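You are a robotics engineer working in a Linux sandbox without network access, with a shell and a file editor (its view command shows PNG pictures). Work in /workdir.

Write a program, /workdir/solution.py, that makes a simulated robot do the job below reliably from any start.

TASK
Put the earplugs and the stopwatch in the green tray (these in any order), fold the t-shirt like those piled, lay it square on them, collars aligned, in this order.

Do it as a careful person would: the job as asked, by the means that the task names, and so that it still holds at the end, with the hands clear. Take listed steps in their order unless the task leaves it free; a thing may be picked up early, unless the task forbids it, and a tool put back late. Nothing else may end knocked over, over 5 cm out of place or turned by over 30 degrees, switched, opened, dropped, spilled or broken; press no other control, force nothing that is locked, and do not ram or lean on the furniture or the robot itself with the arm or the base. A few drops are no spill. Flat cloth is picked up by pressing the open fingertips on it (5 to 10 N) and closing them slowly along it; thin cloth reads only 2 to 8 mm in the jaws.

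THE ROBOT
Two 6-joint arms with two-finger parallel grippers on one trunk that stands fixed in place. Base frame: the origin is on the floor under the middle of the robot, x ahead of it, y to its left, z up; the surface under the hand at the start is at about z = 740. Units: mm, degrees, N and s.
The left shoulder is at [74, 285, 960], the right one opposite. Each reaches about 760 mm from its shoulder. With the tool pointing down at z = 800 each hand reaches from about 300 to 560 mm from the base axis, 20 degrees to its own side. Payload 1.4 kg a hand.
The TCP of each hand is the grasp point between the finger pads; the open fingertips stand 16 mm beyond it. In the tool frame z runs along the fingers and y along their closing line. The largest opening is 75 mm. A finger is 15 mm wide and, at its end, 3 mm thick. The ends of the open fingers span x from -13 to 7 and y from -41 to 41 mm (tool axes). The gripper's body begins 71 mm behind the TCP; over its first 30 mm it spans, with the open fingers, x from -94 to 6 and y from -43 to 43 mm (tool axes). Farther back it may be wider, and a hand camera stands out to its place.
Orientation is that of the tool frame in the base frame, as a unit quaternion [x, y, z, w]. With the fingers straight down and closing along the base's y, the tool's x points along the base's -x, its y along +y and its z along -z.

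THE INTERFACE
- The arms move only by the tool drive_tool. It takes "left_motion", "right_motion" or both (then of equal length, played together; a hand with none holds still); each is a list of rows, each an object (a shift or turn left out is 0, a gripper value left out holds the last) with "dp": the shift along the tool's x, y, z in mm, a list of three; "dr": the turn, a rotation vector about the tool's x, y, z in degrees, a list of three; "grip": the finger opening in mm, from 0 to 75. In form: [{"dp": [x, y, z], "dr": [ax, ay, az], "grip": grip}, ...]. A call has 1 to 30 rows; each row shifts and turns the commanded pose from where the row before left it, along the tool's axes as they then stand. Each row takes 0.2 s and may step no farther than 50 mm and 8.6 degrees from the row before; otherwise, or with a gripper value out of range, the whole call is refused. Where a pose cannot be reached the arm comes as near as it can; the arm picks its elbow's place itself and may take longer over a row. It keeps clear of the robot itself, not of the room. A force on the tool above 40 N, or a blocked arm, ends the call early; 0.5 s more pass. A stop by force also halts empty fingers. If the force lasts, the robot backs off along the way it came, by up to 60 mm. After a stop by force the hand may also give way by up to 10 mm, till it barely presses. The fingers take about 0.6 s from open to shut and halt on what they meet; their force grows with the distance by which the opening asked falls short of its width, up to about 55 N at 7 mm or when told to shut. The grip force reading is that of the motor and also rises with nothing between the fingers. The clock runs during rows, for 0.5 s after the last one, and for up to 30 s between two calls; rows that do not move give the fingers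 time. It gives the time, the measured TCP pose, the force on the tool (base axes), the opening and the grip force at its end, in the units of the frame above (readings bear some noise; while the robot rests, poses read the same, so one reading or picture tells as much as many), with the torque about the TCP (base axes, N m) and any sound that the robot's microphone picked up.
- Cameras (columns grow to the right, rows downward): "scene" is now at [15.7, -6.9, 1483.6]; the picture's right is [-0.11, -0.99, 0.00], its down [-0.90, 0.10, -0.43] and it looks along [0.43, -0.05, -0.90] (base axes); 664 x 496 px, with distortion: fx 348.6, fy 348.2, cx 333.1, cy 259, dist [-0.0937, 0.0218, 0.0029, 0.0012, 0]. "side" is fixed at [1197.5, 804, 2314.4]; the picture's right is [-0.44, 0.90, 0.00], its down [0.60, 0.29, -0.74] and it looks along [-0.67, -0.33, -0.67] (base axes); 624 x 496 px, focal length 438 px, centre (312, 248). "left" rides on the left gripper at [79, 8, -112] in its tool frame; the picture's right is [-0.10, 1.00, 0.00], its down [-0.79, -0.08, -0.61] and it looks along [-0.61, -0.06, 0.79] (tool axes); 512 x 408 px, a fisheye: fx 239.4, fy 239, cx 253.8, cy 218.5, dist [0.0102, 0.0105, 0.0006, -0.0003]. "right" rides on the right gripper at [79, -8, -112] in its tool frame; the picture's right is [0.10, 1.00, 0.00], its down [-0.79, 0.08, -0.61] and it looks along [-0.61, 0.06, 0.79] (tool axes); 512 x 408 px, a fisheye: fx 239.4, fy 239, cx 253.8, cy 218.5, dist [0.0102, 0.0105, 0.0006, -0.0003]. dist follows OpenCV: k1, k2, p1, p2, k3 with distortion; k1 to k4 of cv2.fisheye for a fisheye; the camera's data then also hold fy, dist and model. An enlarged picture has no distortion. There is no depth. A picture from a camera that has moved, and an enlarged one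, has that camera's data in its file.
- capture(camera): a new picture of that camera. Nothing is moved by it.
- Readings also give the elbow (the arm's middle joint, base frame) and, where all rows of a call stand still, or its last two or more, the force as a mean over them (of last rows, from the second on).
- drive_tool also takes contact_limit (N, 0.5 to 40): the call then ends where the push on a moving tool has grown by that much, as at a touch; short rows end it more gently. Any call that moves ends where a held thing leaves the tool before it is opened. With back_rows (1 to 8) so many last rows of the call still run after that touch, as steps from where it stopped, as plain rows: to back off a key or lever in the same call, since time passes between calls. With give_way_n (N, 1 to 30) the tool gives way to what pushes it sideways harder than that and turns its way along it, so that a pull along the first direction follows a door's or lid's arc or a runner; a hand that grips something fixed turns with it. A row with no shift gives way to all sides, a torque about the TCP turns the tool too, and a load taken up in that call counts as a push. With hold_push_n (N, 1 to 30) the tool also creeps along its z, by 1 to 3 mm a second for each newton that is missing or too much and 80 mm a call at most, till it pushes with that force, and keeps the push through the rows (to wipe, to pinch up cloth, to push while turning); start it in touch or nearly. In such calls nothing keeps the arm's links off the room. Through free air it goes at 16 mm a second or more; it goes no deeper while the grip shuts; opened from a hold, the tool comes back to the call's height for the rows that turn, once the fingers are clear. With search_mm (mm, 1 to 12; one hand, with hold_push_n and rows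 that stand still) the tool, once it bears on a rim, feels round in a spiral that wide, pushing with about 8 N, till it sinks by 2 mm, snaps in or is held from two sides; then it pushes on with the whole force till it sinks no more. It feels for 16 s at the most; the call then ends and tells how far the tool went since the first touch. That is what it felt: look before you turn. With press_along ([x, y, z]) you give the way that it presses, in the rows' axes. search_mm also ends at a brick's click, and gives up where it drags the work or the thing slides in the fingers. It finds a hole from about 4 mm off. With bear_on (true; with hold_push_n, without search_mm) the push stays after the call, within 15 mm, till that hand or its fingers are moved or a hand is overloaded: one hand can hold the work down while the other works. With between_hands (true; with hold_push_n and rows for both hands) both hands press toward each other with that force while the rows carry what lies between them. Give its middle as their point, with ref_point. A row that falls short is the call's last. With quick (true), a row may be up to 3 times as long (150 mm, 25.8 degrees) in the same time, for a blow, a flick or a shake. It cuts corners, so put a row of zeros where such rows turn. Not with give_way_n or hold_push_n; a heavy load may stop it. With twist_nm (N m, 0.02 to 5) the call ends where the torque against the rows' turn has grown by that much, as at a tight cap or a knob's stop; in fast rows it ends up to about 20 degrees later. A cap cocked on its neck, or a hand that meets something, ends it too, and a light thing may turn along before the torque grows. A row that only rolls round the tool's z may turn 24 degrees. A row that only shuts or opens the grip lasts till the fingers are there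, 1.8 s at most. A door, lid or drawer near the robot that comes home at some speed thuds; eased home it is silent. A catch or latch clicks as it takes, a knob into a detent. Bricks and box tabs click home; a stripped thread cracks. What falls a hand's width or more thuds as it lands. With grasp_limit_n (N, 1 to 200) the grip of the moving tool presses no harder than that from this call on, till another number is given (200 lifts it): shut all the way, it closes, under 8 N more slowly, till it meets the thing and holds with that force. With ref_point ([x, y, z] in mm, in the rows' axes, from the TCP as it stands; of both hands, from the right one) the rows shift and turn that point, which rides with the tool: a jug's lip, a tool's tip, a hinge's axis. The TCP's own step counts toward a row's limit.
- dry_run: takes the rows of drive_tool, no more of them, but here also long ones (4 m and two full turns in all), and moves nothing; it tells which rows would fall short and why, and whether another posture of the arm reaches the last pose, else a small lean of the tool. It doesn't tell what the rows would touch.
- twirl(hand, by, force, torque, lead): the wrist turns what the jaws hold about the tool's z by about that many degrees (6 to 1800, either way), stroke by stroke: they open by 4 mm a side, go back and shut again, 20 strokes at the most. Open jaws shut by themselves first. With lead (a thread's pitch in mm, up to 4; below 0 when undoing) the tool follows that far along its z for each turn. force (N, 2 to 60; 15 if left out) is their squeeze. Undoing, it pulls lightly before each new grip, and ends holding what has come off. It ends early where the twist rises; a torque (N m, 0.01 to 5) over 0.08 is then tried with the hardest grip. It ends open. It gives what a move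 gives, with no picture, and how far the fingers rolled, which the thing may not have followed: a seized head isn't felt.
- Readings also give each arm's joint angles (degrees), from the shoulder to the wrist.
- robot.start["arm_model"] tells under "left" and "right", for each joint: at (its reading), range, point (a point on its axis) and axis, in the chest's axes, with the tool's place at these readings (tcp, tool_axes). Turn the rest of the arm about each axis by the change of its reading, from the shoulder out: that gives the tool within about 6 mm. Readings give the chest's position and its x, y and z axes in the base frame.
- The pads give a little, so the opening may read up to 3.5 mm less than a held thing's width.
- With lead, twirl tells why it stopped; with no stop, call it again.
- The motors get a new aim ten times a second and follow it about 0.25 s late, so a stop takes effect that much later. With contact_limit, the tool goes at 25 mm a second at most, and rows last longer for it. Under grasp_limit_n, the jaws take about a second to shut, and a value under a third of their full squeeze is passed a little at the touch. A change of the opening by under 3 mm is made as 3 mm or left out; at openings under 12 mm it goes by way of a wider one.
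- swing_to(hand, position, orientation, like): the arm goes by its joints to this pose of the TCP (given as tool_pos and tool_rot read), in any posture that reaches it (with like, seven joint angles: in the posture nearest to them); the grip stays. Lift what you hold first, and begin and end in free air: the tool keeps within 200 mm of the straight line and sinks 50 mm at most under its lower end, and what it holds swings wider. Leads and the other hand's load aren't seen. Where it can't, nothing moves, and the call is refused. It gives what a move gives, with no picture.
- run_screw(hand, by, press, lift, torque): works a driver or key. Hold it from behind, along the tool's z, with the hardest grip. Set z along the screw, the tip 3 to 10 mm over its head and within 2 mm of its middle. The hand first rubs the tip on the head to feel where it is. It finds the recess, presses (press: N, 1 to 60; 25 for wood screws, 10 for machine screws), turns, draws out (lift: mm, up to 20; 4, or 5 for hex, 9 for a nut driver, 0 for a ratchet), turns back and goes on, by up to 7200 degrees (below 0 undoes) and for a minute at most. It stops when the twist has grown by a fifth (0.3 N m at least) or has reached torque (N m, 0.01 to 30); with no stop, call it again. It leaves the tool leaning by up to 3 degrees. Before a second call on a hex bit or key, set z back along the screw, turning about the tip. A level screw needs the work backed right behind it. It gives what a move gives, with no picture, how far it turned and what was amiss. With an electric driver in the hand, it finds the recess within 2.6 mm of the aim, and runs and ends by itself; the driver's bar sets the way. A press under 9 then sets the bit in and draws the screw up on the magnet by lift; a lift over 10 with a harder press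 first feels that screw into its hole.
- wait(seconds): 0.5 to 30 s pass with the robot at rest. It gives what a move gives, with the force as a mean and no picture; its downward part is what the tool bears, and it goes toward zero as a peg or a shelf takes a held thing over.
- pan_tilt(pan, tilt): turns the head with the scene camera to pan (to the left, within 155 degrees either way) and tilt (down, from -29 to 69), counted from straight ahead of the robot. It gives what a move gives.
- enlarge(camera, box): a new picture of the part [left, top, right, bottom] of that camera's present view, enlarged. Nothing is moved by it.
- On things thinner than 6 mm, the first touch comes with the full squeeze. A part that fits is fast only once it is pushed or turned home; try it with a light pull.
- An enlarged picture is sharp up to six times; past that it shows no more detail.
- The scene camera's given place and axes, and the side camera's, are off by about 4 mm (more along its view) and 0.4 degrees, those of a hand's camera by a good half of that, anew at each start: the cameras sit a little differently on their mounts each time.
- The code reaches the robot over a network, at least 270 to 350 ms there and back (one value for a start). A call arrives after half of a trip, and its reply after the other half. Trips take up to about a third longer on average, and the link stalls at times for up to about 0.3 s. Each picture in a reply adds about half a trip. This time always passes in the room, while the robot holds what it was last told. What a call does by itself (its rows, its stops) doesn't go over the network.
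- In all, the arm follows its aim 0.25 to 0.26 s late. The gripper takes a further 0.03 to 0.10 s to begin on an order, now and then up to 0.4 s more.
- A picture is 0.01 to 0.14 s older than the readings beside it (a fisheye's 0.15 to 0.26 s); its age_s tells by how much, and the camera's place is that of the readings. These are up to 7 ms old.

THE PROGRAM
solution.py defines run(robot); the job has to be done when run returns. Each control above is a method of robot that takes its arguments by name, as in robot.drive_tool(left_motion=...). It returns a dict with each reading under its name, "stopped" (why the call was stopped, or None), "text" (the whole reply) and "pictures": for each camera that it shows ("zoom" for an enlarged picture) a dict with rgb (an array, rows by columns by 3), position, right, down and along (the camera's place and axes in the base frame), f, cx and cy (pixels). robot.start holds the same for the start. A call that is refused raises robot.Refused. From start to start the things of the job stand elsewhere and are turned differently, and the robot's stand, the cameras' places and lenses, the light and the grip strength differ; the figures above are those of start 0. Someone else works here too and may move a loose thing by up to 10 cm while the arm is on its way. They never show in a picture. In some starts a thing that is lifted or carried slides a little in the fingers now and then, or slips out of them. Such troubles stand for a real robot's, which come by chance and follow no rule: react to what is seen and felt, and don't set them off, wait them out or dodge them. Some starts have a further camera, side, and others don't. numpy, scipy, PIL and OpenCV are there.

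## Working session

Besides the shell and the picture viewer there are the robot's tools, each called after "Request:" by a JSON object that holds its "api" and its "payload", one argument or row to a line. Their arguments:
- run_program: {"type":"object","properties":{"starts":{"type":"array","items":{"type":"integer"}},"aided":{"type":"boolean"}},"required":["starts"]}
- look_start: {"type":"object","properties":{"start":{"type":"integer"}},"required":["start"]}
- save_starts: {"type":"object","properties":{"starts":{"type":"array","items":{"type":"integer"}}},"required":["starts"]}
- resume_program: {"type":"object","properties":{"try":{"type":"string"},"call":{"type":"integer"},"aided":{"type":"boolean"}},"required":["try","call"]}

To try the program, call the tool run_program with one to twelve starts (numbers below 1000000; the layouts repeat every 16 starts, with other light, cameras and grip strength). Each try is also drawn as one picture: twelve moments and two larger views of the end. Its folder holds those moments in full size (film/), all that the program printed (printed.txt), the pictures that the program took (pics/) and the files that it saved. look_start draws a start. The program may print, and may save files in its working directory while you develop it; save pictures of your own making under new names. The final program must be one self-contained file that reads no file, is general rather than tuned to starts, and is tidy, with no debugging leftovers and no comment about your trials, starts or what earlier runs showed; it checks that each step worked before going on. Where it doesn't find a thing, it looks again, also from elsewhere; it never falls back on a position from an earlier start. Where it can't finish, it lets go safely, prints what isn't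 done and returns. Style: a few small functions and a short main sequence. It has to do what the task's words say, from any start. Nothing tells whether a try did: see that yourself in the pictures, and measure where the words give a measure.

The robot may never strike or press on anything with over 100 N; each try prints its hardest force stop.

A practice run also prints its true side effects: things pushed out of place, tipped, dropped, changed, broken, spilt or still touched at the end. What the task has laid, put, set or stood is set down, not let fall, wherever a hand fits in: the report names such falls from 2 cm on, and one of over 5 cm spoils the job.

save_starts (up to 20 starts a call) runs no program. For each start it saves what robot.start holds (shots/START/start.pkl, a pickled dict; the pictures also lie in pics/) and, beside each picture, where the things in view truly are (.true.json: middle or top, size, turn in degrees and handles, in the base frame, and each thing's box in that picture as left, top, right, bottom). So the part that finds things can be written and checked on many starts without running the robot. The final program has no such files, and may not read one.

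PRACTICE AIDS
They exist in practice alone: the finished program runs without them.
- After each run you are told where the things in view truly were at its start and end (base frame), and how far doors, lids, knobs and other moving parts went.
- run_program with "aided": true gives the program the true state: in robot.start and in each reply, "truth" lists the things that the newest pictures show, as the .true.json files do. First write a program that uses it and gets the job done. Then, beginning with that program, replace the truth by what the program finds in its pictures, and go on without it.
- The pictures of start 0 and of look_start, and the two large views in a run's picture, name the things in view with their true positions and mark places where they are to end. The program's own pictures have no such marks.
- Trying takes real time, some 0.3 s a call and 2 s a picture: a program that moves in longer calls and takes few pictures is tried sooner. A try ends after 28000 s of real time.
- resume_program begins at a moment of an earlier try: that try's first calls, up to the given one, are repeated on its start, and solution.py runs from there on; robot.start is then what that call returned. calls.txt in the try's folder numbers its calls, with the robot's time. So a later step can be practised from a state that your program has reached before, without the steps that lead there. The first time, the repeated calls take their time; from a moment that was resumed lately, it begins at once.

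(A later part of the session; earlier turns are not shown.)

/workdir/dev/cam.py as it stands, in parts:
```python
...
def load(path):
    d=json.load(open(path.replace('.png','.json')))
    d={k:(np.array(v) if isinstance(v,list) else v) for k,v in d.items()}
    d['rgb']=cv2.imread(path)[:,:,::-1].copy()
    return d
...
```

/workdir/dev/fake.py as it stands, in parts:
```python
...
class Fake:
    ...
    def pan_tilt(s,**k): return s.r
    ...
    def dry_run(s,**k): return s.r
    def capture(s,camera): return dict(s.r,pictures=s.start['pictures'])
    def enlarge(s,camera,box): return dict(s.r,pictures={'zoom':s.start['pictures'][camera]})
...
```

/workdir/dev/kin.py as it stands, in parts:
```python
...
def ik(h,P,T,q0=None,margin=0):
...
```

View /workdir/view/a.png

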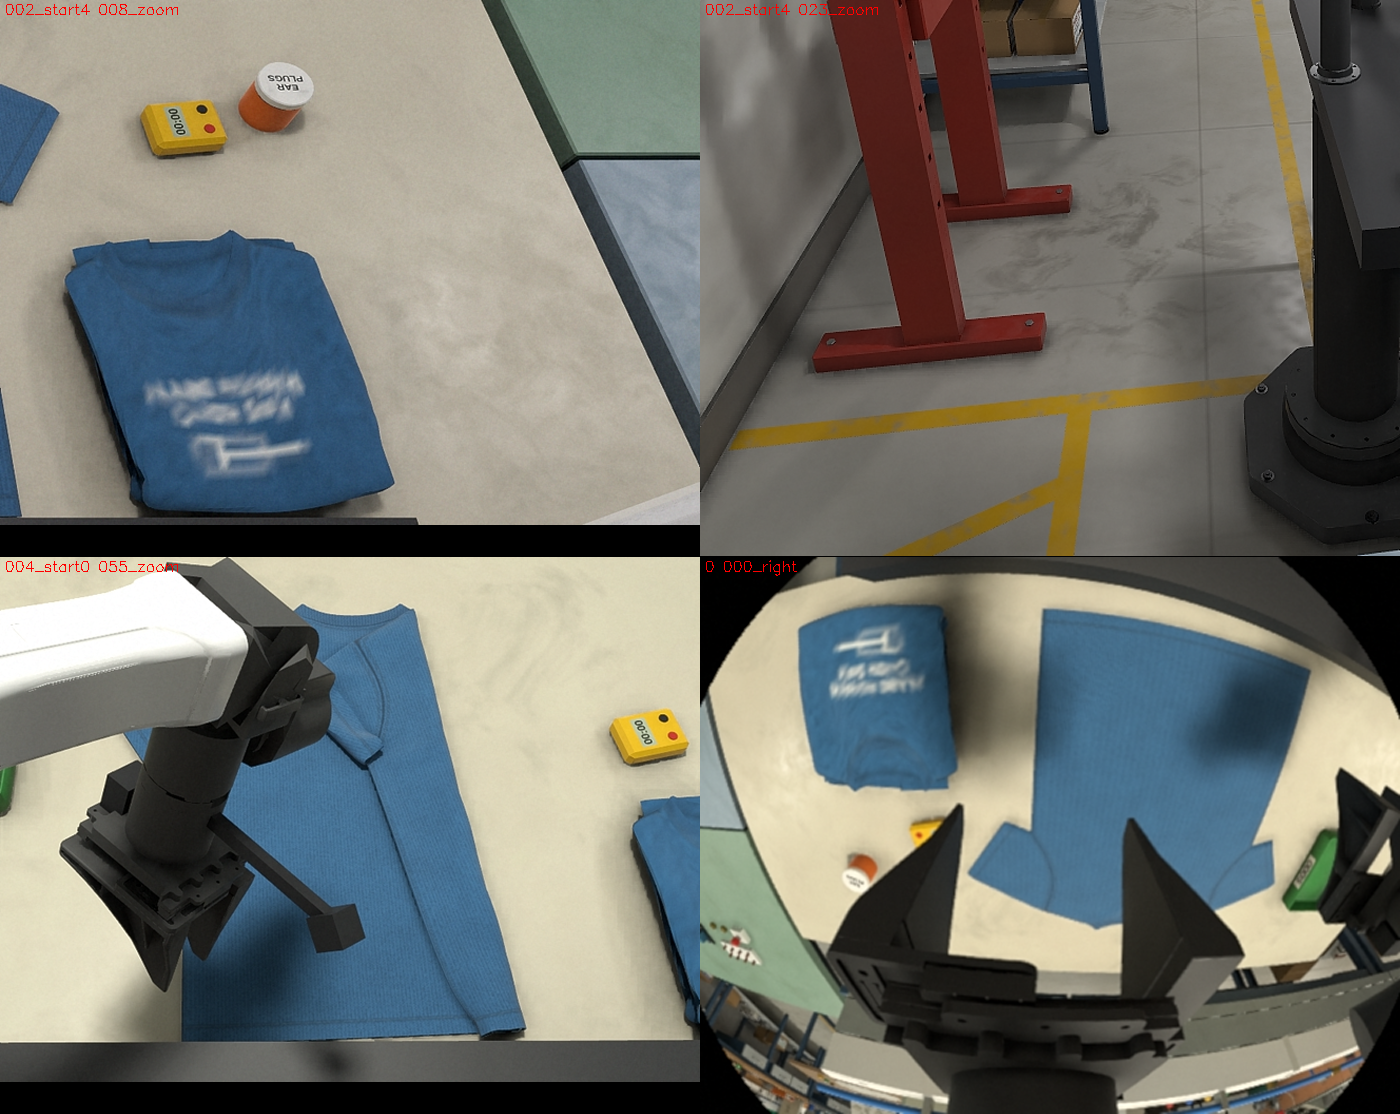

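```bash
cd /workdir; cat > dev/table.py <<'E'
import json,numpy as np,glob,pickle
L=np.array([60,300.]);R=np.array([60,-300.])
def things(i):
    T={}
    for c in ('scene','side','left','right'):
        try: t=json.load(open(f'/workdir/shots/{i}/pics/000_{c}.true.json'))['things']
        except Exception: continue
        for x in t:
            n=x['name']
            if n.startswith('folded'): n='pile' if x['centre'][2]>760 else 'pile2'
            T.setdefault(n,x)
    return T
if __name__=='__main__':
  for i in range(16):
    T=things(i); p=T['pile']; a=np.radians(p['yaw']+90); u=np.array([np.cos(a),np.sin(a)]); v=np.array([-u[1],u[0]]); c=np.array(p['centre'][:2])
    fl=c+u*122+v*100; nl=c-u*122+v*100; nr=c-u*122-v*100
    s=pickle.load(open(f'/workdir/shots/{i}/start.pkl','rb'))
    f=lambda n:(T[n]['centre'][:2],int(np.linalg.norm(T[n]['centre'][:2]-R)),T[n]['yaw']) if n in T else None
    print(i,'yc',T['blue t-shirt']['centre'][:2],'pile',c,round(p['yaw']+90),'FL r',int(np.linalg.norm(fl-L)),'NL',nl.round(),'NR',nr.round(),'jar',f('earplugs'),'watch',f('stopwatch'),'side' in s['pictures'],s['head pan, tilt'][0], s['chest position'])
E
python3 dev/table.py; python3 - <<'E'
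import pickle
s=pickle.load(open('/workdir/shots/0/start.pkl','rb'))
print(s.keys()); print(s['arm_model']['right'])
E
```

```text
0 yc [444.0, -70.0] pile [ 303. -453.] 1 FL r 745 NL [ 179. -355.] NR [ 183. -555.] jar ([576.0, -532.0], 565, -110.0) watch ([500.0, -392.0], 449, 13.0) True -6.4 [0.1, -0.0, 960.2]
1 yc [444.0, 80.0] pile [ 321. -303.] -7 FL r 651 NL [ 212. -189.] NR [ 188. -387.] jar ([564.0, -327.0], 504, 26.0) watch ([549.0, -232.0], 493, 89.0) True 8.4 [-0.0, -0.1, 960.0]
2 yc [444.0, -70.0] pile [ 316. -426.] -8 FL r 753 NL [ 209. -310.] NR [ 181. -508.] jar ([679.0, -493.0], 648, -138.0) watch ([545.0, -482.0], 518, -63.0) True -4.6 [-0.1, 0.1, 960.1]
3 yc [444.0, 80.0] pile [ 308. -247.] -2 FL r 585 NL [ 190. -143.] NR [ 183. -343.] jar ([624.0, -451.0], 583, -145.0) watch ([536.0, -267.0], 477, 127.0) True 3.4 [-0.0, -0.0, 959.9]
4 yc [444.0, -20.0] pile [ 306. -377.] 5 FL r 670 NL [ 176. -288.] NR [ 193. -487.] jar ([573.0, -492.0], 547, 88.0) watch ([549.0, -407.0], 500, 6.0) True -3.8 [-0.1, 0.0, 960.0]
5 yc [494.0, -20.0] pile [ 360. -378.] -5 FL r 729 NL [ 247. -268.] NR [ 230. -467.] jar ([577.0, -360.0], 520, -34.0) watch ([571.0, -466.0], 537, -107.0) True -7.3 [-0.0, -0.1, 960.1]
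6 yc [444.0, 80.0] pile [ 312. -266.] 2 FL r 592 NL [ 187. -170.] NR [ 194. -370.] jar ([702.0, -249.0], 644, -159.0) watch ([543.0, -313.0], 483, -127.0) True 1.7 [-0.0, 0.3, 960.1]
7 yc [444.0, -20.0] pile [ 303. -379.] 10 FL r 657 NL [ 165. -302.] NR [ 200. -499.] jar ([561.0, -399.0], 510, 136.0) watch ([697.0, -322.0], 637, 90.0) True 8.2 [-0.1, -0.1, 960.1]
8 yc [444.0, 80.0] pile [ 291. -253.] 5 FL r 560 NL [ 161. -164.] NR [ 178. -363.] jar ([699.0, -217.0], 644, 91.0) watch ([505.0, -251.0], 447, -76.0) True 16.3 [-0.1, 0.2, 960.0]
9 yc [444.0, 80.0] pile [ 307. -261.] 6 FL r 574 NL [ 175. -174.] NR [ 196. -373.] jar ([708.0, -242.0], 650, -101.0) watch ([533.0, -452.0], 496, 119.0) True 11.7 [-0.2, -0.1, 960.0]
10 yc [444.0, 80.0] pile [ 302. -283.] -1 FL r 607 NL [ 182. -181.] NR [ 178. -381.] jar ([759.0, -222.0], 703, 80.0) watch ([518.0, -434.0], 477, -42.0) True 4.4 [0.1, -0.0, 960.0]
11 yc [494.0, 80.0] pile [ 347. -315.] -6 FL r 674 NL [ 236. -203.] NR [ 215. -402.] jar ([555.0, -331.0], 495, -1.0) watch ([561.0, -462.0], 526, 17.0) True 1.9 [0.0, 0.2, 960.0]
12 yc [444.0, -20.0] pile [ 297. -413.] -4 FL r 721 NL [ 182. -305.] NR [ 168. -504.] jar ([708.0, -354.0], 650, -62.0) watch ([534.0, -364.0], 478, -90.0) True -2.1 [-0.1, 0.2, 960.0]
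13 yc [444.0, -70.0] pile [ 327. -453.] -1 FL r 762 NL [ 207. -351.] NR [ 203. -551.] jar ([772.0, -371.0], 715, 26.0) watch ([550.0, -468.0], 518, -4.0) True -4.3 [0.1, 0.1, 960.0]
14 yc [444.0, -70.0] pile [ 300. -392.] 0 FL r 693 NL [ 178. -292.] NR [ 178. -492.] jar ([535.0, -560.0], 541, 6.0) watch ([537.0, -395.0], 486, -138.0) True -9.1 [0.1, -0.1, 959.9]
15 yc [444.0, 80.0] pile [ 335. -284.] -17 FL r 672 NL [ 248. -153.] NR [ 189. -344.] jar ([689.0, -348.0], 630, 107.0) watch ([464.0, -489.0], 446, 71.0) True -2.3 [0.0, -0.0, 960.0]
dict_keys(['stopped', 'text', 'time_s', 'left_tool_pos', 'left_tool_rot', 'left_force', 'left_torque', 'left_finger_gap', 'left_grasp_force', 'left_joint angles', 'left_elbow', 'right_tool_pos', 'right_tool_rot', 'right_force', 'right_torque', 'right_finger_gap', 'right_grasp_force', 'right_joint angles', 'right_elbow', 'chest position', 'chest axes', 'head pan, tilt', 'pictures', 'arm_model'])
{'at': [10.64, 6.77, 0.0, 87.71, 85.33, 89.36, 10.26], 'range': [[-148.0, 173.0], [-88.0, 118.0], [0.0, 0.0], [2.0, 175.0], [-88.0, 88.0], [2.0, 178.0], [-118.0, 118.0]], 'point': [[60.0, -300.0, -40.9], [79.7, -296.3, 0.0], [79.7, -296.3, 0.0], [110.2, -290.5, 262.2], [354.9, -244.6, 302.8], [394.0, -237.3, 228.9], [355.2, -244.1, 193.5]], 'axis': [[0.0, 0.0, 1.0], [-0.1847, 0.9828, 0.0], [0.0, 0.0, 0.0], [-0.1847, 0.9828, 0.0], [-0.1847, 0.9828, 0.0], [-0.9828, -0.1847, -0.0032], [0.001, 0.0116, -0.9999]], 'slides': [False, False, False, False, False, False, False], 'tcp': [311.3, -242.9, 62.5], 'tool_axes': [[-1.0, -0.0067, -0.0011], [-0.0067, 0.9999, 0.0116], [0.001, 0.0116, -0.9999]]}
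```

```bash
cd /workdir; cat > dev/core0.py <<'E'
import time, json
import numpy as np
import cv2
from scipy.spatial.transform import Rotation as Rot

HANDS = ('left', 'right')
BASE = {'left': np.array([60., 300., 960.]), 'right': np.array([60., -300., 960.])}
TIP = np.array([-3., 0., 16.])
UP = np.array([0., 0., 1.])
WRIST = TIP + [44., 0., 166.3]
LOW = np.array([-140., -88., -4., -72., -86., -116.])
HIGH = np.array([140., 118., 159., 99.5, 86., 116.])


def unit(deg):
    a = np.radians(deg)
    return np.stack([np.cos(a), np.sin(a), 0 * a], -1)


def tool(yaw=0, lean=0, toward=None):
    axis = np.cross(unit(yaw if toward is None else toward), UP)
    return Rot.from_rotvec(axis * np.radians(lean)) * Rot.from_euler('yz', [180, yaw], degrees=True)


def inverse(hand, tip, rot):
    m = rot.as_matrix().reshape(-1, 3, 3)
    w = tip - m @ WRIST - BASE[hand]
    az = np.arctan2(w[:, 1], w[:, 0])
    out = unit(np.degrees(az))
    x, z = m[:, :, 0], m[:, :, 2]
    pitch = np.arctan2(-z[:, 2], (z * out).sum(1))
    a, b = (w * out).sum(1) - 20 - 74 * np.cos(pitch), w[:, 2] + 74 * np.sin(pitch)
    span = np.hypot(a, b)
    bend = np.arccos(np.clip((span ** 2 - 264 ** 2 - 252.2 ** 2) / (2 * 264 * 252.2), -1, 1))
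    shoulder = np.arctan2(a, b) - np.arctan2(252.2 * np.sin(bend), 264 + 252.2 * np.cos(bend))
    x0 = -out * np.sin(pitch)[:, None] - UP * np.cos(pitch)[:, None]
    roll = np.arctan2((np.cross(z, x0) * x).sum(1), (x0 * x).sum(1))
    sway = np.arcsin((z * np.cross(UP, out)).sum(1).clip(-1, 1))
    q = np.degrees(np.c_[az, shoulder, bend, np.pi / 2 + pitch - shoulder - bend, sway, roll])
    return q, np.minimum(np.minimum(q - LOW, HIGH - q)[:, [0, 1, 3, 4, 5]].min(1), np.minimum(HIGH[2] - q[:, 2], (516 - span) * .7))


def forward(hand, q):
    q = np.atleast_2d(q)
    out = unit(q[:, 0])
    points = [BASE[hand] + 20 * out]
    for length, slope in zip((264, 252.2, 74), np.radians(np.cumsum(q[:, 1:4], 1)).T):
        points.append(points[-1] + length * (out * np.sin(slope)[:, None] + UP * np.cos(slope)[:, None]))
    rot = Rot.from_euler('ZYX', np.c_[q[:, 0], q[:, 1:4].sum(1), -q[:, 4]], degrees=True) * Rot.from_euler('z', q[:, 5:], degrees=True)
    return points[-1] + rot.apply(WRIST), rot, np.stack(points, 1)


def rows_for(start, tips, rots):
    rows = []
    p, r = start[0] - start[1].apply(TIP), start[1]
    for t, r1 in zip(tips, rots):
        p1 = t - r1.apply(TIP)
        rows.append({'dp': r.inv().apply(p1 - p).tolist(), 'dr': (r.inv() * r1).as_rotvec(degrees=True).tolist()})
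        p, r = p1, r1
    return rows


def project(pic, points):
    d = np.asarray(points, float) - pic['position']
    x, y, z = d @ pic['right'], d @ pic['down'], d @ pic['along']
    k = pic.get('dist')
    if pic.get('model') == 'fisheye':
        r = np.hypot(x, y) + 1e-9
        t = np.arctan2(r, z)
        s = t * (1 + k[0] * t ** 2 + k[1] * t ** 4 + k[2] * t ** 6 + k[3] * t ** 8) / r
        u, v = x * s, y * s
    else:
        u, v = x / z, y / z
        if k is not None:
            r2 = u * u + v * v
            s = 1 + k[0] * r2 + k[1] * r2 ** 2 + k[4] * r2 ** 3
            u, v = u * s + 2 * k[2] * u * v + k[3] * (r2 + 2 * u * u), v * s + k[2] * (r2 + 2 * v * v) + 2 * k[3] * u * v
    return np.stack([pic['f'] * u + pic['cx'], pic.get('fy', pic['f']) * v + pic['cy']], -1)


def zoom(robot, pic, name, lo, hi):
    pts = np.array([[x, y, z] for x in (lo[0], hi[0]) for y in (lo[1], hi[1]) for z in (lo[2], hi[2])])
    uv = project(pic, pts); h, w = pic['rgb'].shape[:2]
    a = np.clip(uv.min(0), 0, [w, h]); b = np.clip(uv.max(0), 0, [w, h])
    return robot.enlarge(camera=name, box=[int(a[0]), int(a[1]), int(b[0]), int(b[1])])['pictures']['zoom']
E
cat > dev/e3.py <<'E'

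PARK = {'left': (np.array([250., 550, 930]), tool(50)), 'right': (np.array([220., -620, 930]), tool(-60))}


def short_row(text):
    import re
    m = re.search(r'row (\d+)', text)
    return int(m.group(1)) if m else None


def sample(rng, h, lo, hi):
    while True:
        tip = rng.uniform(lo, hi)
        rot = tool(rng.uniform(-180, 180), 85 * rng.uniform() ** .8, rng.uniform(-180, 180))
        q, room = inverse(h, tip, rot)
        if room[0] > 6:
            return tip, rot, q[0]


def run(robot):
    t0 = time.time()
    for h in HANDS:
        tip, rot = PARK[h]
        r = robot.swing_to(hand=h, position=(tip - rot.apply(TIP)).tolist(), orientation=rot.as_quat().tolist())
        print('swing', r['time_s'], round(time.time() - t0))
    robot.pan_tilt(pan=0, tilt=62)
    pic = robot.capture(camera='scene')['pictures']['scene']
    zoom(robot, pic, 'scene', (170, -380, 740), (800, 400, 740))
    zoom(robot, pic, 'scene', (150, -620, 740), (830, -120, 790))
    print('pics', round(time.time() - t0))
    rng = np.random.default_rng(int(abs(pic['position'][2]) * 1000 + abs(robot.start['head pan, tilt'][0]) * 10))
    q0 = {h: inverse(h, *PARK[h])[0][0] for h in HANDS}
    log = []
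    while time.time() - t0 < 150:
        h = HANDS[rng.integers(2)]
        s = 1 if h == 'left' else -1
        tip, rot, q = sample(rng, h, (150, -150 if s > 0 else -380, 742), (200, 380 if s > 0 else 150, 742 + 200 * rng.integers(2)))
        tips = tip + np.outer(np.arange(21, -1, -1) * 6., [1, 0, 0])
        qs, room = inverse(h, tips, Rot.from_quat([rot.as_quat()] * 22))
        if room[0] < 4:
            continue
        via = qs[0] + [0, -15, 0, 0, 0, 0]
        t, r, _ = forward(h, np.r_[np.linspace(q0[h], via, 7)[1:], np.linspace(via, qs[0], 3)[1:-1]])
        rows = rows_for(PARK[h], np.r_[t, tips], list(r) + [rot] * 22)
        grip = float(rng.choice([0, 40, 75])); rows[0]['grip'] = grip
        try:
            text = robot.dry_run(**{h + '_motion': rows})['text']
        except robot.Refused as e:
            text = 'REF ' + str(e)
        log.append(dict(kind='plate', h=h, tips=tips.tolist(), rot=rot.as_quat().tolist(), grip=grip, text=text))
    while time.time() - t0 < 300:
        a = sample(rng, 'left', (220, -330, 745), (700, 200, 1100))
        b = sample(rng, 'right', (220, -200, 745), (700, 330, 1100))
        if not 60 < np.linalg.norm(a[0] - b[0]) < 500 or a[0][1] - b[0][1] > 120:
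            continue
        span = np.linspace(24, -10, 23)
        for again in range(2):
            rows, Q = {}, {}
            for h, p, s in (('left', a, 1), ('right', b, -1)):
                Q[h] = p[2] + np.outer(span * s, [1, 0, 0, 0, 0, 0])
                t, r, _ = forward(h, np.r_[np.linspace(q0[h], Q[h][0], 8)[1:-1], Q[h]])
                rows[h + '_motion'] = rows_for(PARK[h], t, list(r))
            try:
                text = robot.dry_run(**rows)['text']
            except robot.Refused as e:
                text = 'REF ' + str(e)
            log.append(dict(kind='arms', Q={h: Q[h].tolist() for h in HANDS}, text=text))
            break
    json.dump(log, open('calib.json', 'w'))
    print(len(log))
E
cat dev/core0.py dev/e3.py > solution.py
cd dev; python3 - <<'E'
from core0 import *
import kin
rng=np.random.default_rng(0)
for h in HANDS:
    q=np.array([20,30,80,60,25,40.])
    t,r,p=forward(h,q); print(inverse(h,t,r))
    qq,e=kin.ik(h,t[0]-r.apply(TIP)[0],r.as_matrix()[0]); print(qq.round(1),e)
E
```

```text
(array([[20., 30., 80., 60., 25., 40.]]), array([39.5]))
[-20.   30.   93.8  46.2 115.  -40. ] 0.0006092630305246336
(array([[20., 30., 80., 60., 25., 40.]]), array([39.5]))
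[20.  30.  93.8 46.2 65.  40. ] 0.0006056542606985329
```

Request:
{"api": "run_program", "payload": {
  "starts": [0,1,2,3,5,7,8,10,11,12,13,15],
  "aided": true
}}

```text
start 0: the program ran to its end; ended at 102 s after 302 calls; force stops 0; side effects: none; picture: runs/005_start0/film.png
truly, at the start (base frame, mm): earplugs middle [576.0, -532.0, 762.0], turned -110.0 degrees; odds tray top [505.0, 320.0, 744.0], turned 0.0 degrees; stopwatch middle [500.0, -392.0, 750.0], turned 13.0 degrees; blue t-shirt middle [444.0, -70.0, 742.0], its own corners (two of the hem, then the upper outer ends) [[191.0, -261.0, 742.0], [178.0, 103.0, 742.0], [561.0, 209.0, 743.0], [580.0, -340.0, 743.0]], the middle of its top edge [668.0, -62.0, 742.0], 100% lying open; folded blue t-shirt middle [303.0, -453.0, 771.0], turned -89.0 degrees; folded blue t-shirt middle [312.0, -460.0, 750.0], turned -91.0 degrees; green tray middle [505.0, 320.0, 757.0], turned 0.0 degrees
truly, at the end (base frame, mm): earplugs middle [576.0, -532.0, 762.0], turned -110.0 degrees; odds tray top [505.0, 320.0, 744.0], turned 0.0 degrees; stopwatch middle [500.0, -392.0, 750.0], turned 13.0 degrees; blue t-shirt middle [444.0, -70.0, 742.0], its own corners (two of the hem, then the upper outer ends) [[191.0, -261.0, 742.0], [178.0, 103.0, 742.0], [561.0, 209.0, 743.0], [580.0, -340.0, 743.0]], the middle of its top edge [668.0, -62.0, 742.0], 100% lying open; folded blue t-shirt middle [303.0, -453.0, 771.0], turned -89.0 degrees; folded blue t-shirt middle [312.0, -460.0, 750.0], turned -91.0 degrees; green tray middle [505.0, 320.0, 757.0], turned 0.0 degrees; plug-on coil middle [162.0, -1010.0, 753.0], turned -90.0 degrees
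swing 2.1 3
swing 3.9 5
pics 13
296

start 1: the program ran to its end; ended at 117 s after 289 calls; force stops 0; side effects: none; picture: runs/005_start1/film.png
truly, at the start (base frame, mm): earplugs middle [564.0, -327.0, 762.0], turned 26.0 degrees; odds tray top [505.0, 470.0, 744.0], turned 0.0 degrees; stopwatch middle [549.0, -232.0, 750.0], turned 89.0 degrees; blue t-shirt middle [444.0, 80.0, 742.0], its own corners (two of the hem, then the upper outer ends) [[191.0, -111.0, 742.0], [178.0, 253.0, 742.0], [561.0, 359.0, 743.0], [580.0, -190.0, 743.0]], the middle of its top edge [668.0, 88.0, 742.0], 100% lying open; folded blue t-shirt middle [321.0, -303.0, 771.0], turned -97.0 degrees; folded blue t-shirt middle [329.0, -318.0, 750.0], turned -99.0 degrees; green tray middle [505.0, 470.0, 757.0], turned 0.0 degrees; plug-on coil middle [162.0, -860.0, 753.0], turned -90.0 degrees
truly, at the end (base frame, mm): earplugs middle [564.0, -327.0, 762.0], turned 26.0 degrees; odds tray top [505.0, 470.0, 744.0], turned 0.0 degrees; stopwatch middle [549.0, -232.0, 750.0], turned 89.0 degrees; blue t-shirt middle [444.0, 80.0, 742.0], its own corners (two of the hem, then the upper outer ends) [[191.0, -111.0, 742.0], [178.0, 253.0, 742.0], [561.0, 359.0, 743.0], [580.0, -190.0, 743.0]], the middle of its top edge [668.0, 88.0, 742.0], 100% lying open; plug-on coil middle [162.0, -860.0, 753.0], turned -90.0 degrees; green tray middle [505.0, 470.0, 757.0], turned 0.0 degrees; plug-on coil middle [162.0, -915.0, 753.0], turned -82.0 degrees; folded blue t-shirt middle [321.0, -303.0, 771.0], turned -97.0 degrees; folded blue t-shirt middle [329.0, -318.0, 750.0], turned -99.0 degrees; plug-on coil middle [162.0, -973.0, 753.0], turned -96.0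 degrees
swing 1.8 2
swing 3.2 4
pics 12
283

start 2: the program ran to its end; ended at 110 s after 325 calls; force stops 0; side effects: none; picture: runs/005_start2/film.png
truly, at the start (base frame, mm): earplugs middle [679.0, -493.0, 762.0], turned -138.0 degrees; odds tray top [505.0, 320.0, 744.0], turned 0.0 degrees; stopwatch middle [545.0, -482.0, 750.0], turned -63.0 degrees; blue t-shirt middle [444.0, -70.0, 742.0], its own corners (two of the hem, then the upper outer ends) [[191.0, -261.0, 742.0], [178.0, 103.0, 742.0], [561.0, 209.0, 743.0], [580.0, -340.0, 743.0]], the middle of its top edge [668.0, -62.0, 742.0], 100% lying open; folded blue t-shirt middle [316.0, -426.0, 771.0], turned -98.0 degrees; folded blue t-shirt middle [325.0, -442.0, 750.0], turned -101.0 degrees
truly, at the end (base frame, mm): earplugs middle [679.0, -493.0, 762.0], turned -138.0 degrees; odds tray top [505.0, 320.0, 744.0], turned 0.0 degrees; stopwatch middle [545.0, -482.0, 750.0], turned -63.0 degrees; blue t-shirt middle [444.0, -70.0, 742.0], its own corners (two of the hem, then the upper outer ends) [[191.0, -261.0, 742.0], [178.0, 103.0, 742.0], [561.0, 209.0, 743.0], [580.0, -340.0, 743.0]], the middle of its top edge [668.0, -62.0, 742.0], 100% lying open; folded blue t-shirt middle [316.0, -426.0, 771.0], turned -98.0 degrees; folded blue t-shirt middle [325.0, -442.0, 750.0], turned -101.0 degrees; green tray middle [505.0, 320.0, 757.0], turned 0.0 degrees
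swing 2.1 2
swing 3.4 4
pics 11
319

start 3: the program ran to its end; ended at 111 s after 332 calls; force stops 0; side effects: none; picture: runs/005_start3/film.png
truly, at the start (base frame, mm): earplugs middle [624.0, -451.0, 762.0], turned -145.0 degrees; odds tray top [505.0, 470.0, 744.0], turned 0.0 degrees; stopwatch middle [536.0, -267.0, 750.0], turned 127.0 degrees; blue t-shirt middle [444.0, 80.0, 742.0], its own corners (two of the hem, then the upper outer ends) [[191.0, -111.0, 742.0], [178.0, 253.0, 742.0], [561.0, 359.0, 743.0], [580.0, -190.0, 743.0]], the middle of its top edge [668.0, 88.0, 742.0], 100% lying open; folded blue t-shirt middle [308.0, -247.0, 771.0], turned -92.0 degrees; folded blue t-shirt middle [317.0, -258.0, 750.0], turned -95.0 degrees; plug-on coil middle [162.0, -860.0, 753.0], turned -90.0 degrees
truly, at the end (base frame, mm): earplugs middle [624.0, -451.0, 762.0], turned -145.0 degrees; odds tray top [505.0, 470.0, 744.0], turned 0.0 degrees; stopwatch middle [536.0, -267.0, 750.0], turned 127.0 degrees; blue t-shirt middle [444.0, 80.0, 742.0], its own corners (two of the hem, then the upper outer ends) [[191.0, -111.0, 742.0], [178.0, 253.0, 742.0], [561.0, 359.0, 743.0], [580.0, -190.0, 743.0]], the middle of its top edge [668.0, 88.0, 742.0], 100% lying open; plug-on coil middle [162.0, -860.0, 753.0], turned -90.0 degrees; green tray middle [505.0, 470.0, 757.0], turned 0.0 degrees; plug-on coil middle [162.0, -915.0, 753.0], turned -82.0 degrees; folded blue t-shirt middle [308.0, -247.0, 771.0], turned -92.0 degrees; folded blue t-shirt middle [317.0, -258.0, 750.0], turned -95.0 degrees
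swing 2.0 2
swing 3.3 4
pics 11
326

start 5: the program ran to its end; ended at 105 s after 317 calls; force stops 0; side effects: none; picture: runs/005_start5/film.png
truly, at the start (base frame, mm): earplugs middle [577.0, -360.0, 762.0], turned -34.0 degrees; odds tray top [555.0, 370.0, 744.0], turned 0.0 degrees; stopwatch middle [571.0, -466.0, 750.0], turned -107.0 degrees; blue t-shirt middle [494.0, -20.0, 742.0], its own corners (two of the hem, then the upper outer ends) [[241.0, -211.0, 742.0], [228.0, 153.0, 742.0], [611.0, 259.0, 743.0], [630.0, -290.0, 743.0]], the middle of its top edge [718.0, -12.0, 742.0], 100% lying open; folded blue t-shirt middle [360.0, -378.0, 771.0], turned -95.0 degrees; folded blue t-shirt middle [369.0, -391.0, 750.0], turned -98.0 degrees
truly, at the end (base frame, mm): earplugs middle [577.0, -360.0, 762.0], turned -34.0 degrees; odds tray top [555.0, 370.0, 744.0], turned 0.0 degrees; stopwatch middle [571.0, -466.0, 750.0], turned -107.0 degrees; blue t-shirt middle [494.0, -20.0, 742.0], its own corners (two of the hem, then the upper outer ends) [[241.0, -211.0, 742.0], [228.0, 153.0, 742.0], [611.0, 259.0, 743.0], [630.0, -290.0, 743.0]], the middle of its top edge [718.0, -12.0, 742.0], 100% lying open; folded blue t-shirt middle [360.0, -378.0, 771.0], turned -95.0 degrees; folded blue t-shirt middle [369.0, -391.0, 750.0], turned -98.0 degrees; green tray middle [555.0, 370.0, 757.0], turned 0.0 degrees
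swing 2.0 2
swing 3.4 4
pics 12
311

start 7: the program ran to its end; ended at 101 s after 285 calls; force stops 0; side effects: none; picture: runs/005_start7/film.png
truly, at the start (base frame, mm): earplugs middle [561.0, -399.0, 762.0], turned 136.0 degrees; odds tray top [505.0, 370.0, 744.0], turned 0.0 degrees; stopwatch middle [697.0, -322.0, 750.0], turned 90.0 degrees; blue t-shirt middle [444.0, -20.0, 742.0], its own corners (two of the hem, then the upper outer ends) [[191.0, -211.0, 742.0], [178.0, 153.0, 742.0], [561.0, 259.0, 743.0], [580.0, -290.0, 743.0]], the middle of its top edge [668.0, -12.0, 742.0], 100% lying open; folded blue t-shirt middle [303.0, -379.0, 771.0], turned -80.0 degrees; folded blue t-shirt middle [316.0, -377.0, 750.0], turned -82.0 degrees
truly, at the end (base frame, mm): earplugs middle [561.0, -399.0, 762.0], turned 136.0 degrees; odds tray top [505.0, 370.0, 744.0], turned 0.0 degrees; stopwatch middle [697.0, -322.0, 750.0], turned 90.0 degrees; blue t-shirt middle [444.0, -20.0, 742.0], its own corners (two of the hem, then the upper outer ends) [[191.0, -211.0, 742.0], [178.0, 153.0, 742.0], [561.0, 259.0, 743.0], [580.0, -290.0, 743.0]], the middle of its top edge [668.0, -12.0, 742.0], 100% lying open; folded blue t-shirt middle [303.0, -379.0, 771.0], turned -80.0 degrees; folded blue t-shirt middle [316.0, -377.0, 750.0], turned -82.0 degrees; green tray middle [505.0, 370.0, 757.0], turned 0.0 degrees
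swing 2.1 2
swing 3.4 4
pics 12
279

start 8: the program ran to its end; ended at 122 s after 319 calls; force stops 0; side effects: none; picture: runs/005_start8/film.png
truly, at the start (base frame, mm): earplugs middle [699.0, -217.0, 762.0], turned 91.0 degrees; odds tray top [505.0, 470.0, 744.0], turned 0.0 degrees; stopwatch middle [505.0, -251.0, 750.0], turned -76.0 degrees; blue t-shirt middle [444.0, 80.0, 742.0], its own corners (two of the hem, then the upper outer ends) [[191.0, -111.0, 742.0], [178.0, 253.0, 742.0], [561.0, 359.0, 743.0], [580.0, -190.0, 743.0]], the middle of its top edge [668.0, 88.0, 742.0], 100% lying open; folded blue t-shirt middle [291.0, -253.0, 771.0], turned -85.0 degrees; folded blue t-shirt middle [305.0, -256.0, 750.0], turned -87.0 degrees; green tray middle [505.0, 470.0, 757.0], turned 0.0 degrees; plug-on coil middle [162.0, -860.0, 753.0], turned -90.0 degrees
truly, at the end (base frame, mm): earplugs middle [699.0, -217.0, 762.0], turned 91.0 degrees; odds tray top [505.0, 470.0, 744.0], turned 0.0 degrees; stopwatch middle [505.0, -251.0, 750.0], turned -76.0 degrees; blue t-shirt middle [444.0, 80.0, 742.0], its own corners (two of the hem, then the upper outer ends) [[191.0, -111.0, 742.0], [178.0, 253.0, 742.0], [561.0, 359.0, 743.0], [580.0, -190.0, 743.0]], the middle of its top edge [668.0, 88.0, 742.0], 100% lying open; plug-on coil middle [162.0, -860.0, 753.0], turned -90.0 degrees; green tray middle [505.0, 470.0, 757.0], turned 0.0 degrees; plug-on coil middle [162.0, -915.0, 753.0], turned -82.0 degrees; folded blue t-shirt middle [291.0, -253.0, 771.0], turned -85.0 degrees; folded blue t-shirt middle [305.0, -256.0, 750.0], turned -87.0 degrees; plug-on coil middle [162.0, -973.0, 753.0], turned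 -96.0 degrees
swing 1.7 2
swing 3.2 3
pics 11
313

start 10: the program ran to its end; ended at 114 s after 307 calls; force stops 0; side effects: none; picture: runs/005_start10/film.png
truly, at the start (base frame, mm): earplugs middle [759.0, -222.0, 762.0], turned 80.0 degrees; odds tray top [505.0, 470.0, 744.0], turned 0.0 degrees; stopwatch middle [518.0, -434.0, 750.0], turned -42.0 degrees; blue t-shirt middle [444.0, 80.0, 742.0], its own corners (two of the hem, then the upper outer ends) [[191.0, -111.0, 742.0], [178.0, 253.0, 742.0], [561.0, 359.0, 743.0], [580.0, -190.0, 743.0]], the middle of its top edge [668.0, 88.0, 742.0], 100% lying open; folded blue t-shirt middle [302.0, -283.0, 771.0], turned -91.0 degrees; folded blue t-shirt middle [311.0, -292.0, 750.0], turned -93.0 degrees; green tray middle [505.0, 470.0, 757.0], turned 0.0 degrees
truly, at the end (base frame, mm): earplugs middle [759.0, -222.0, 762.0], turned 80.0 degrees; odds tray top [505.0, 470.0, 744.0], turned 0.0 degrees; stopwatch middle [518.0, -434.0, 750.0], turned -42.0 degrees; blue t-shirt middle [444.0, 80.0, 742.0], its own corners (two of the hem, then the upper outer ends) [[191.0, -111.0, 742.0], [178.0, 253.0, 742.0], [561.0, 359.0, 743.0], [580.0, -190.0, 743.0]], the middle of its top edge [668.0, 88.0, 742.0], 100% lying open; plug-on coil middle [162.0, -860.0, 753.0], turned -90.0 degrees; green tray middle [505.0, 470.0, 757.0], turned 0.0 degrees; plug-on coil middle [162.0, -915.0, 753.0], turned -82.0 degrees; folded blue t-shirt middle [302.0, -283.0, 771.0], turned -91.0 degrees; folded blue t-shirt middle [311.0, -292.0, 750.0], turned -93.0 degrees; plug-on coil middle [162.0, -973.0, 753.0], turned -96.0 degrees
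swing 1.9 2
swing 3.3 4
pics 13
301

start 11: the program ran to its end; ended at 131 s after 281 calls; force stops 0; side effects: none; picture: runs/005_start11/film.png
truly, at the start (base frame, mm): earplugs middle [555.0, -331.0, 762.0], turned -1.0 degrees; odds tray top [555.0, 470.0, 744.0], turned 0.0 degrees; stopwatch middle [561.0, -462.0, 750.0], turned 17.0 degrees; blue t-shirt middle [494.0, 80.0, 742.0], its own corners (two of the hem, then the upper outer ends) [[241.0, -111.0, 742.0], [228.0, 253.0, 742.0], [611.0, 359.0, 743.0], [630.0, -190.0, 743.0]], the middle of its top edge [718.0, 88.0, 742.0], 100% lying open; folded blue t-shirt middle [347.0, -315.0, 771.0], turned -96.0 degrees; folded blue t-shirt middle [356.0, -328.0, 750.0], turned -98.0 degrees; plug-on coil middle [212.0, -860.0, 753.0], turned -90.0 degrees
truly, at the end (base frame, mm): earplugs middle [555.0, -331.0, 762.0], turned -1.0 degrees; odds tray top [555.0, 470.0, 744.0], turned 0.0 degrees; stopwatch middle [561.0, -462.0, 750.0], turned 17.0 degrees; blue t-shirt middle [494.0, 80.0, 742.0], its own corners (two of the hem, then the upper outer ends) [[241.0, -111.0, 742.0], [228.0, 253.0, 742.0], [611.0, 359.0, 743.0], [630.0, -190.0, 743.0]], the middle of its top edge [718.0, 88.0, 742.0], 100% lying open; plug-on coil middle [212.0, -860.0, 753.0], turned -90.0 degrees; green tray middle [555.0, 470.0, 757.0], turned 0.0 degrees; folded blue t-shirt middle [347.0, -315.0, 771.0], turned -96.0 degrees; folded blue t-shirt middle [356.0, -328.0, 750.0], turned -98.0 degrees
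swing 2.0 3
swing 3.5 5
pics 14
275

start 12: the program ran to its end; ended at 113 s after 310 calls; force stops 0; side effects: none; picture: runs/005_start12/film.png
truly, at the start (base frame, mm): earplugs middle [708.0, -354.0, 762.0], turned -62.0 degrees; odds tray top [505.0, 370.0, 744.0], turned 0.0 degrees; stopwatch middle [534.0, -364.0, 750.0], turned -90.0 degrees; blue t-shirt middle [444.0, -20.0, 742.0], its own corners (two of the hem, then the upper outer ends) [[191.0, -211.0, 742.0], [178.0, 153.0, 742.0], [561.0, 259.0, 743.0], [580.0, -290.0, 743.0]], the middle of its top edge [668.0, -12.0, 742.0], 100% lying open; folded blue t-shirt middle [297.0, -413.0, 771.0], turned -94.0 degrees; folded blue t-shirt middle [306.0, -425.0, 750.0], turned -96.0 degrees; green tray middle [505.0, 370.0, 757.0], turned 0.0 degrees
truly, at the end (base frame, mm): earplugs middle [708.0, -354.0, 762.0], turned -62.0 degrees; odds tray top [505.0, 370.0, 744.0], turned 0.0 degrees; stopwatch middle [534.0, -364.0, 750.0], turned -90.0 degrees; blue t-shirt middle [444.0, -20.0, 742.0], its own corners (two of the hem, then the upper outer ends) [[191.0, -211.0, 742.0], [178.0, 153.0, 742.0], [561.0, 259.0, 743.0], [580.0, -290.0, 743.0]], the middle of its top edge [668.0, -12.0, 742.0], 100% lying open; folded blue t-shirt middle [297.0, -413.0, 771.0], turned -94.0 degrees; folded blue t-shirt middle [306.0, -425.0, 750.0], turned -96.0 degrees; green tray middle [505.0, 370.0, 757.0], turned 0.0 degrees; plug-on coil middle [162.0, -960.0, 753.0], turned -90.0 degrees
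swing 1.9 3
swing 3.2 5
pics 16
304

start 13: the program ran to its end; ended at 105 s after 283 calls; force stops 0; side effects: none; picture: runs/005_start13/film.png
truly, at the start (base frame, mm): earplugs middle [772.0, -371.0, 762.0], turned 26.0 degrees; odds tray top [505.0, 320.0, 744.0], turned 0.0 degrees; stopwatch middle [550.0, -468.0, 750.0], turned -4.0 degrees; blue t-shirt middle [444.0, -70.0, 742.0], its own corners (two of the hem, then the upper outer ends) [[191.0, -261.0, 742.0], [178.0, 103.0, 742.0], [561.0, 209.0, 743.0], [580.0, -340.0, 743.0]], the middle of its top edge [668.0, -62.0, 742.0], 100% lying open; folded blue t-shirt middle [327.0, -453.0, 771.0], turned -91.0 degrees; folded blue t-shirt middle [336.0, -462.0, 750.0], turned -94.0 degrees; green tray middle [505.0, 320.0, 757.0], turned 0.0 degrees
truly, at the end (base frame, mm): earplugs middle [772.0, -371.0, 762.0], turned 26.0 degrees; odds tray top [505.0, 320.0, 744.0], turned 0.0 degrees; stopwatch middle [550.0, -468.0, 750.0], turned -4.0 degrees; blue t-shirt middle [444.0, -70.0, 742.0], its own corners (two of the hem, then the upper outer ends) [[191.0, -261.0, 742.0], [178.0, 103.0, 742.0], [561.0, 209.0, 743.0], [580.0, -340.0, 743.0]], the middle of its top edge [668.0, -62.0, 742.0], 100% lying open; folded blue t-shirt middle [327.0, -453.0, 771.0], turned -91.0 degrees; folded blue t-shirt middle [336.0, -462.0, 750.0], turned -94.0 degrees; green tray middle [505.0, 320.0, 757.0], turned 0.0 degrees
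swing 2.1 4
swing 3.4 6
pics 14
277

start 15: the program ran to its end; ended at 101 s after 291 calls; force stops 0; side effects: none; picture: runs/005_start15/film.png
truly, at the start (base frame, mm): earplugs middle [689.0, -348.0, 762.0], turned 107.0 degrees; odds tray top [505.0, 470.0, 744.0], turned 0.0 degrees; stopwatch middle [464.0, -489.0, 750.0], turned 71.0 degrees; blue t-shirt middle [444.0, 80.0, 742.0], its own corners (two of the hem, then the upper outer ends) [[191.0, -111.0, 742.0], [178.0, 253.0, 742.0], [561.0, 359.0, 743.0], [580.0, -190.0, 743.0]], the middle of its top edge [668.0, 88.0, 742.0], 100% lying open; folded blue t-shirt middle [335.0, -284.0, 771.0], turned -107.0 degrees; folded blue t-shirt middle [341.0, -295.0, 750.0], turned -110.0 degrees; plug-on coil middle [162.0, -860.0, 753.0], turned -90.0 degrees; plug-on coil middle [162.0, -915.0, 753.0], turned -82.0 degrees
truly, at the end (base frame, mm): earplugs middle [689.0, -348.0, 762.0], turned 107.0 degrees; odds tray top [505.0, 470.0, 744.0], turned 0.0 degrees; stopwatch middle [464.0, -489.0, 750.0], turned 71.0 degrees; blue t-shirt middle [444.0, 80.0, 742.0], its own corners (two of the hem, then the upper outer ends) [[191.0, -111.0, 742.0], [178.0, 253.0, 742.0], [561.0, 359.0, 743.0], [580.0, -190.0, 743.0]], the middle of its top edge [668.0, 88.0, 742.0], 100% lying open; plug-on coil middle [162.0, -860.0, 753.0], turned -90.0 degrees; green tray middle [505.0, 470.0, 757.0], turned 0.0 degrees; plug-on coil middle [162.0, -915.0, 753.0], turned -82.0 degrees; folded blue t-shirt middle [335.0, -284.0, 771.0], turned -107.0 degrees; folded blue t-shirt middle [341.0, -295.0, 750.0], turned -110.0 degrees; plug-on coil middle [162.0, -973.0, 753.0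], turned -96.0 degrees
swing 2.0 3
swing 3.3 5
pics 13
285
```

```bash
ls /workdir/runs
```

```text
002_start4
003_start0
003_start15
003_start2
003_start9
004_start0
004_start15
004_start2
004_start9
005_start0
005_start1
005_start10
005_start11
005_start12
005_start13
005_start15
005_start2
005_start3
005_start5
005_start7
005_start8
```

```bash
cd /workdir; python3 - <<'E'
import json,glob,re,collections
L=[]
for f in glob.glob('runs/005_*/calib.json'): L+=json.load(open(f))
print(len(L))
for k in ('plate','arms'):
    l=[x for x in L if x['kind']==k]
    for x in l[:5]: print(k,repr(x['text'][:900]));print()
    c=collections.Counter(re.sub(r'[-\d.]+','N',x['text'])[:140] for x in l)
    for t,n in c.most_common(8): print(n,t)
E
```

```text
3569
plate 'every row is in reach'

plate 'every row is in reach'

plate "left hand would fall short: row 15, 16, 17, 18, 19, 20, 21, 22, 23, 24, 25, 26, 27, 28, 29 (row 15: the arm would meet the robot's body; short by 6.0 mm and 0.0 degrees; no clear posture reaches the last pose from here)"

plate "right hand would fall short: row 19, 20, 21, 22, 23, 24, 25, 26, 27, 28, 29 (row 19: the arm would meet the robot's body; short by 4.0 mm and 0.0 degrees; no clear posture reaches the last pose from here)"

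plate "left hand would fall short: row 16, 17, 18, 19, 20, 21, 22, 23, 24, 25, 26, 27, 28, 29 (row 16: the arm would meet the robot's body; short by 9.0 mm and 0.0 degrees; no clear posture reaches the last pose from here)"

414 every row is in reach
63 left hand would fall short: row N, N, N, N (row N: the arm would meet the robot's body; short by N mm and N degrees; no clear posture reache
59 right hand would fall short: row N, N, N, N, N, N, N, N, N, N, N, N, N, N, N, N, N, N, N, N, N, N, N, N (row N: the arm would meet the robot
58 left hand would fall short: row N, N (row N: the arm would meet the robot's body; short by N mm and N degrees; no clear posture reaches the 
55 left hand would fall short: row N, N, N, N, N (row N: the arm would meet the robot's body; short by N mm and N degrees; no clear posture rea
51 left hand would fall short: row N, N, N, N, N, N, N, N, N, N, N, N, N, N, N, N, N, N, N, N, N, N (row N: the arm would meet the robot's body
49 right hand would fall short: row N, N, N, N (row N: the arm would meet the robot's body; short by N mm and N degrees; no clear posture reach
47 right hand would fall short: row N, N, N, N, N (row N: the arm would meet the robot's body; short by N mm and N degrees; no clear posture re
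arms 'left hand would fall short: row 17, 18 (row 17: the arm would meet the other arm; short by 12.0 mm and 2.0 degrees; another posture of the arm reaches the last pose)\nright hand would fall short: row 17, 18 (row 17: the arm would meet the other arm; short by 9.0 mm and 2.0 degrees; another posture of the arm reaches the last pose)'

arms "left hand would fall short: row 17, 19, 27, 28, 29 (row 17: the arm would meet the other arm; short by 9.0 mm and 1.0 degrees; another posture of the arm reaches the last pose)\nright hand would fall short: row 24, 25, 26, 27 (row 24: the arm would meet the robot's body; short by 6.0 mm and 2.0 degrees; no clear posture reaches the last pose from here)"

arms 'left hand would fall short: row 21, 22 (row 21: the arm would meet the other arm; short by 10.0 mm and 2.0 degrees; another posture of the arm reaches the last pose)\nright hand would fall short: row 20, 21 (row 20: the arm would meet the other arm; short by 13.0 mm and 1.0 degrees; another posture of the arm reaches the last pose)'

arms 'every row is in reach'

arms "right hand would fall short: row 15, 16, 17, 18, 19, 20, 21, 22, 23, 24, 25, 26, 27, 28, 29 (row 15: the arm would meet the robot's body; short by 14.0 mm and 2.0 degrees; no clear posture reaches the last pose from here)"

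435 every row is in reach
336 left hand would fall short: row N, N (row N: the arm would meet the other arm; short by N mm and N degrees; another posture of the arm reach
199 left hand would fall short: row N (row N: the arm would meet the other arm; short by N mm and N degrees; another posture of the arm reaches 
95 left hand would fall short: row N, N, N (row N: the arm would meet the other arm; short by N mm and N degrees; another posture of the arm re
45 left hand would fall short: row N, N (row N: the arm would meet the other arm; short by N mm and N degrees; no clear posture reaches the las
30 left hand would fall short: row N, N, N, N (row N: the arm would meet the other arm; short by N mm and N degrees; another posture of the arm
22 left hand would fall short: row N, N, N, N, N (row N: the arm would meet the other arm; short by N mm and N degrees; another posture of the 
22 left hand would fall short: row N (row N: the arm would meet the other arm; short by N mm and N degrees; no clear posture reaches the last p
```

```bash
cd /workdir/dev; cat > calib.py <<'E'
import json,glob,re,pickle
from core0 import *
from scipy.optimize import least_squares
L=[]
for f in glob.glob('../runs/005_*/calib.json'): L+=json.load(open(f))
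def first(text):
    m=re.findall(r'\(row (\d+): ([^;]*);',text)
    return min((int(a),b) for a,b in m) if m else (None,None)
B=[];F=[]
for x in L:
    if x['kind']!='plate': continue
    r,why=first(x['text']); tips=np.array(x['tips']); rot=Rot.from_quat(x['rot'])
    def rec(t):
        q,_=inverse(x['h'],t,rot); return (t,rot.as_matrix(),forward(x['h'],q)[2][0],x['grip'],1 if x['h']=='left' else -1)
    if r is None: F.append(rec(tips[-1]))
    elif r>=9 and 'body' in why: B.append(rec((tips[r-8]+tips[r-9])/2))
    elif r>=9: F.append(rec(tips[r-9]))
print(len(B),len(F))
pack=lambda S:[np.array(a) for a in zip(*S)]
B=pack(B);F=pack(F)
def box(p,P):
    d=np.stack([p[...,0]-152,np.abs(p[...,1])-410,p[...,2]-893,P[0]-p[...,2]],-1)
    e=np.stack([d[...,0],d[...,1],d[...,2:].max(-1)],-1)
    return np.linalg.norm(np.maximum(e,0),axis=-1)+np.minimum(e.max(-1),0)
S0=np.array([[-3,30,5,20],[-20,30,-35,25],[-75,28,-85,30],[-12,28,-85,30],[-44,0,-130,45],[79,0,-112,30],[25,0,-115,20],[-44,0,-166,45],[-50,28,-55,25]],float)
def dist(P,D,each=False):
    t,m,links,g,s=D
    S=P[3:].reshape(-1,4); out=[]
    for sg in (1,-1):
        c=np.tile(S[None,:,:3]*[1,sg,1],(len(t),1,1))
        out.append(box(t[:,None]+np.einsum('nij,nkj->nki',m,c-TIP),P)-S[:,3])
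    d=np.minimum(*out)
    arm=np.stack([box(links[:,2],P)-P[1],box((links[:,2]+links[:,1])/2,P)-P[2]],1)
    d=np.c_[d,arm]
    return d if each else d.min(1)
P0=np.r_[833,45,45,S0.ravel()]
def res(P): return np.r_[dist(P,B),np.minimum(dist(P,F),0),(P-P0)*.08]
if __name__=='__main__':
  d=dist(P0,B)
  for g in (0,40,75): print(g,np.percentile(d[B[3]==g],[5,25,50,75,95]).round())
  r=least_squares(res,P0,loss='soft_l1',f_scale=3,max_nfev=60)
  P=r.x; print(P[:3].round(),P[3:].reshape(-1,4).round())
  d=dist(P,B); print(np.percentile(d,[1,5,25,50,75,95,99,100]).round(1),np.percentile(dist(P,F),[0,1,5]).round(1))
  for g in (0,40,75): print(g,np.percentile(d[B[3]==g],[5,25,50,75,95]).round())
  print(np.bincount(dist(P,B,True).argmin(1)))
E
python3 calib.py
```

```text
1357 415
0 [-40. -11.   5.  16.  32.]
40 [-34.  -6.   6.  17.  30.]
75 [-40.  -9.   6.  18.  31.]
[782.  53.  34.] [[  13.   50.   -6.    3.]
 [  11.   68.  -63.    3.]
 [-102.  213.  -87.  -52.]
 [  29.  179.  -82.  -52.]
 [ -59.  -38. -164.   -1.]
 [ 113.   10. -135.   -4.]
 [  11.   -0. -108.    8.]
 [ -93.   63.  -63.   10.]
 [ 144.  242.  -75.  -51.]]
[-18.2  -9.6  -2.6   0.2   3.5  13.2  42.9  73. ] [-34.8 -27.1 -10.2]
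0 [-12.  -3.  -0.   3.  14.]
40 [-9. -3.  0.  3. 13.]
75 [-9. -3.  1.  4. 13.]
[279 339  19  34  40 233   3 342  37  30   1]
```

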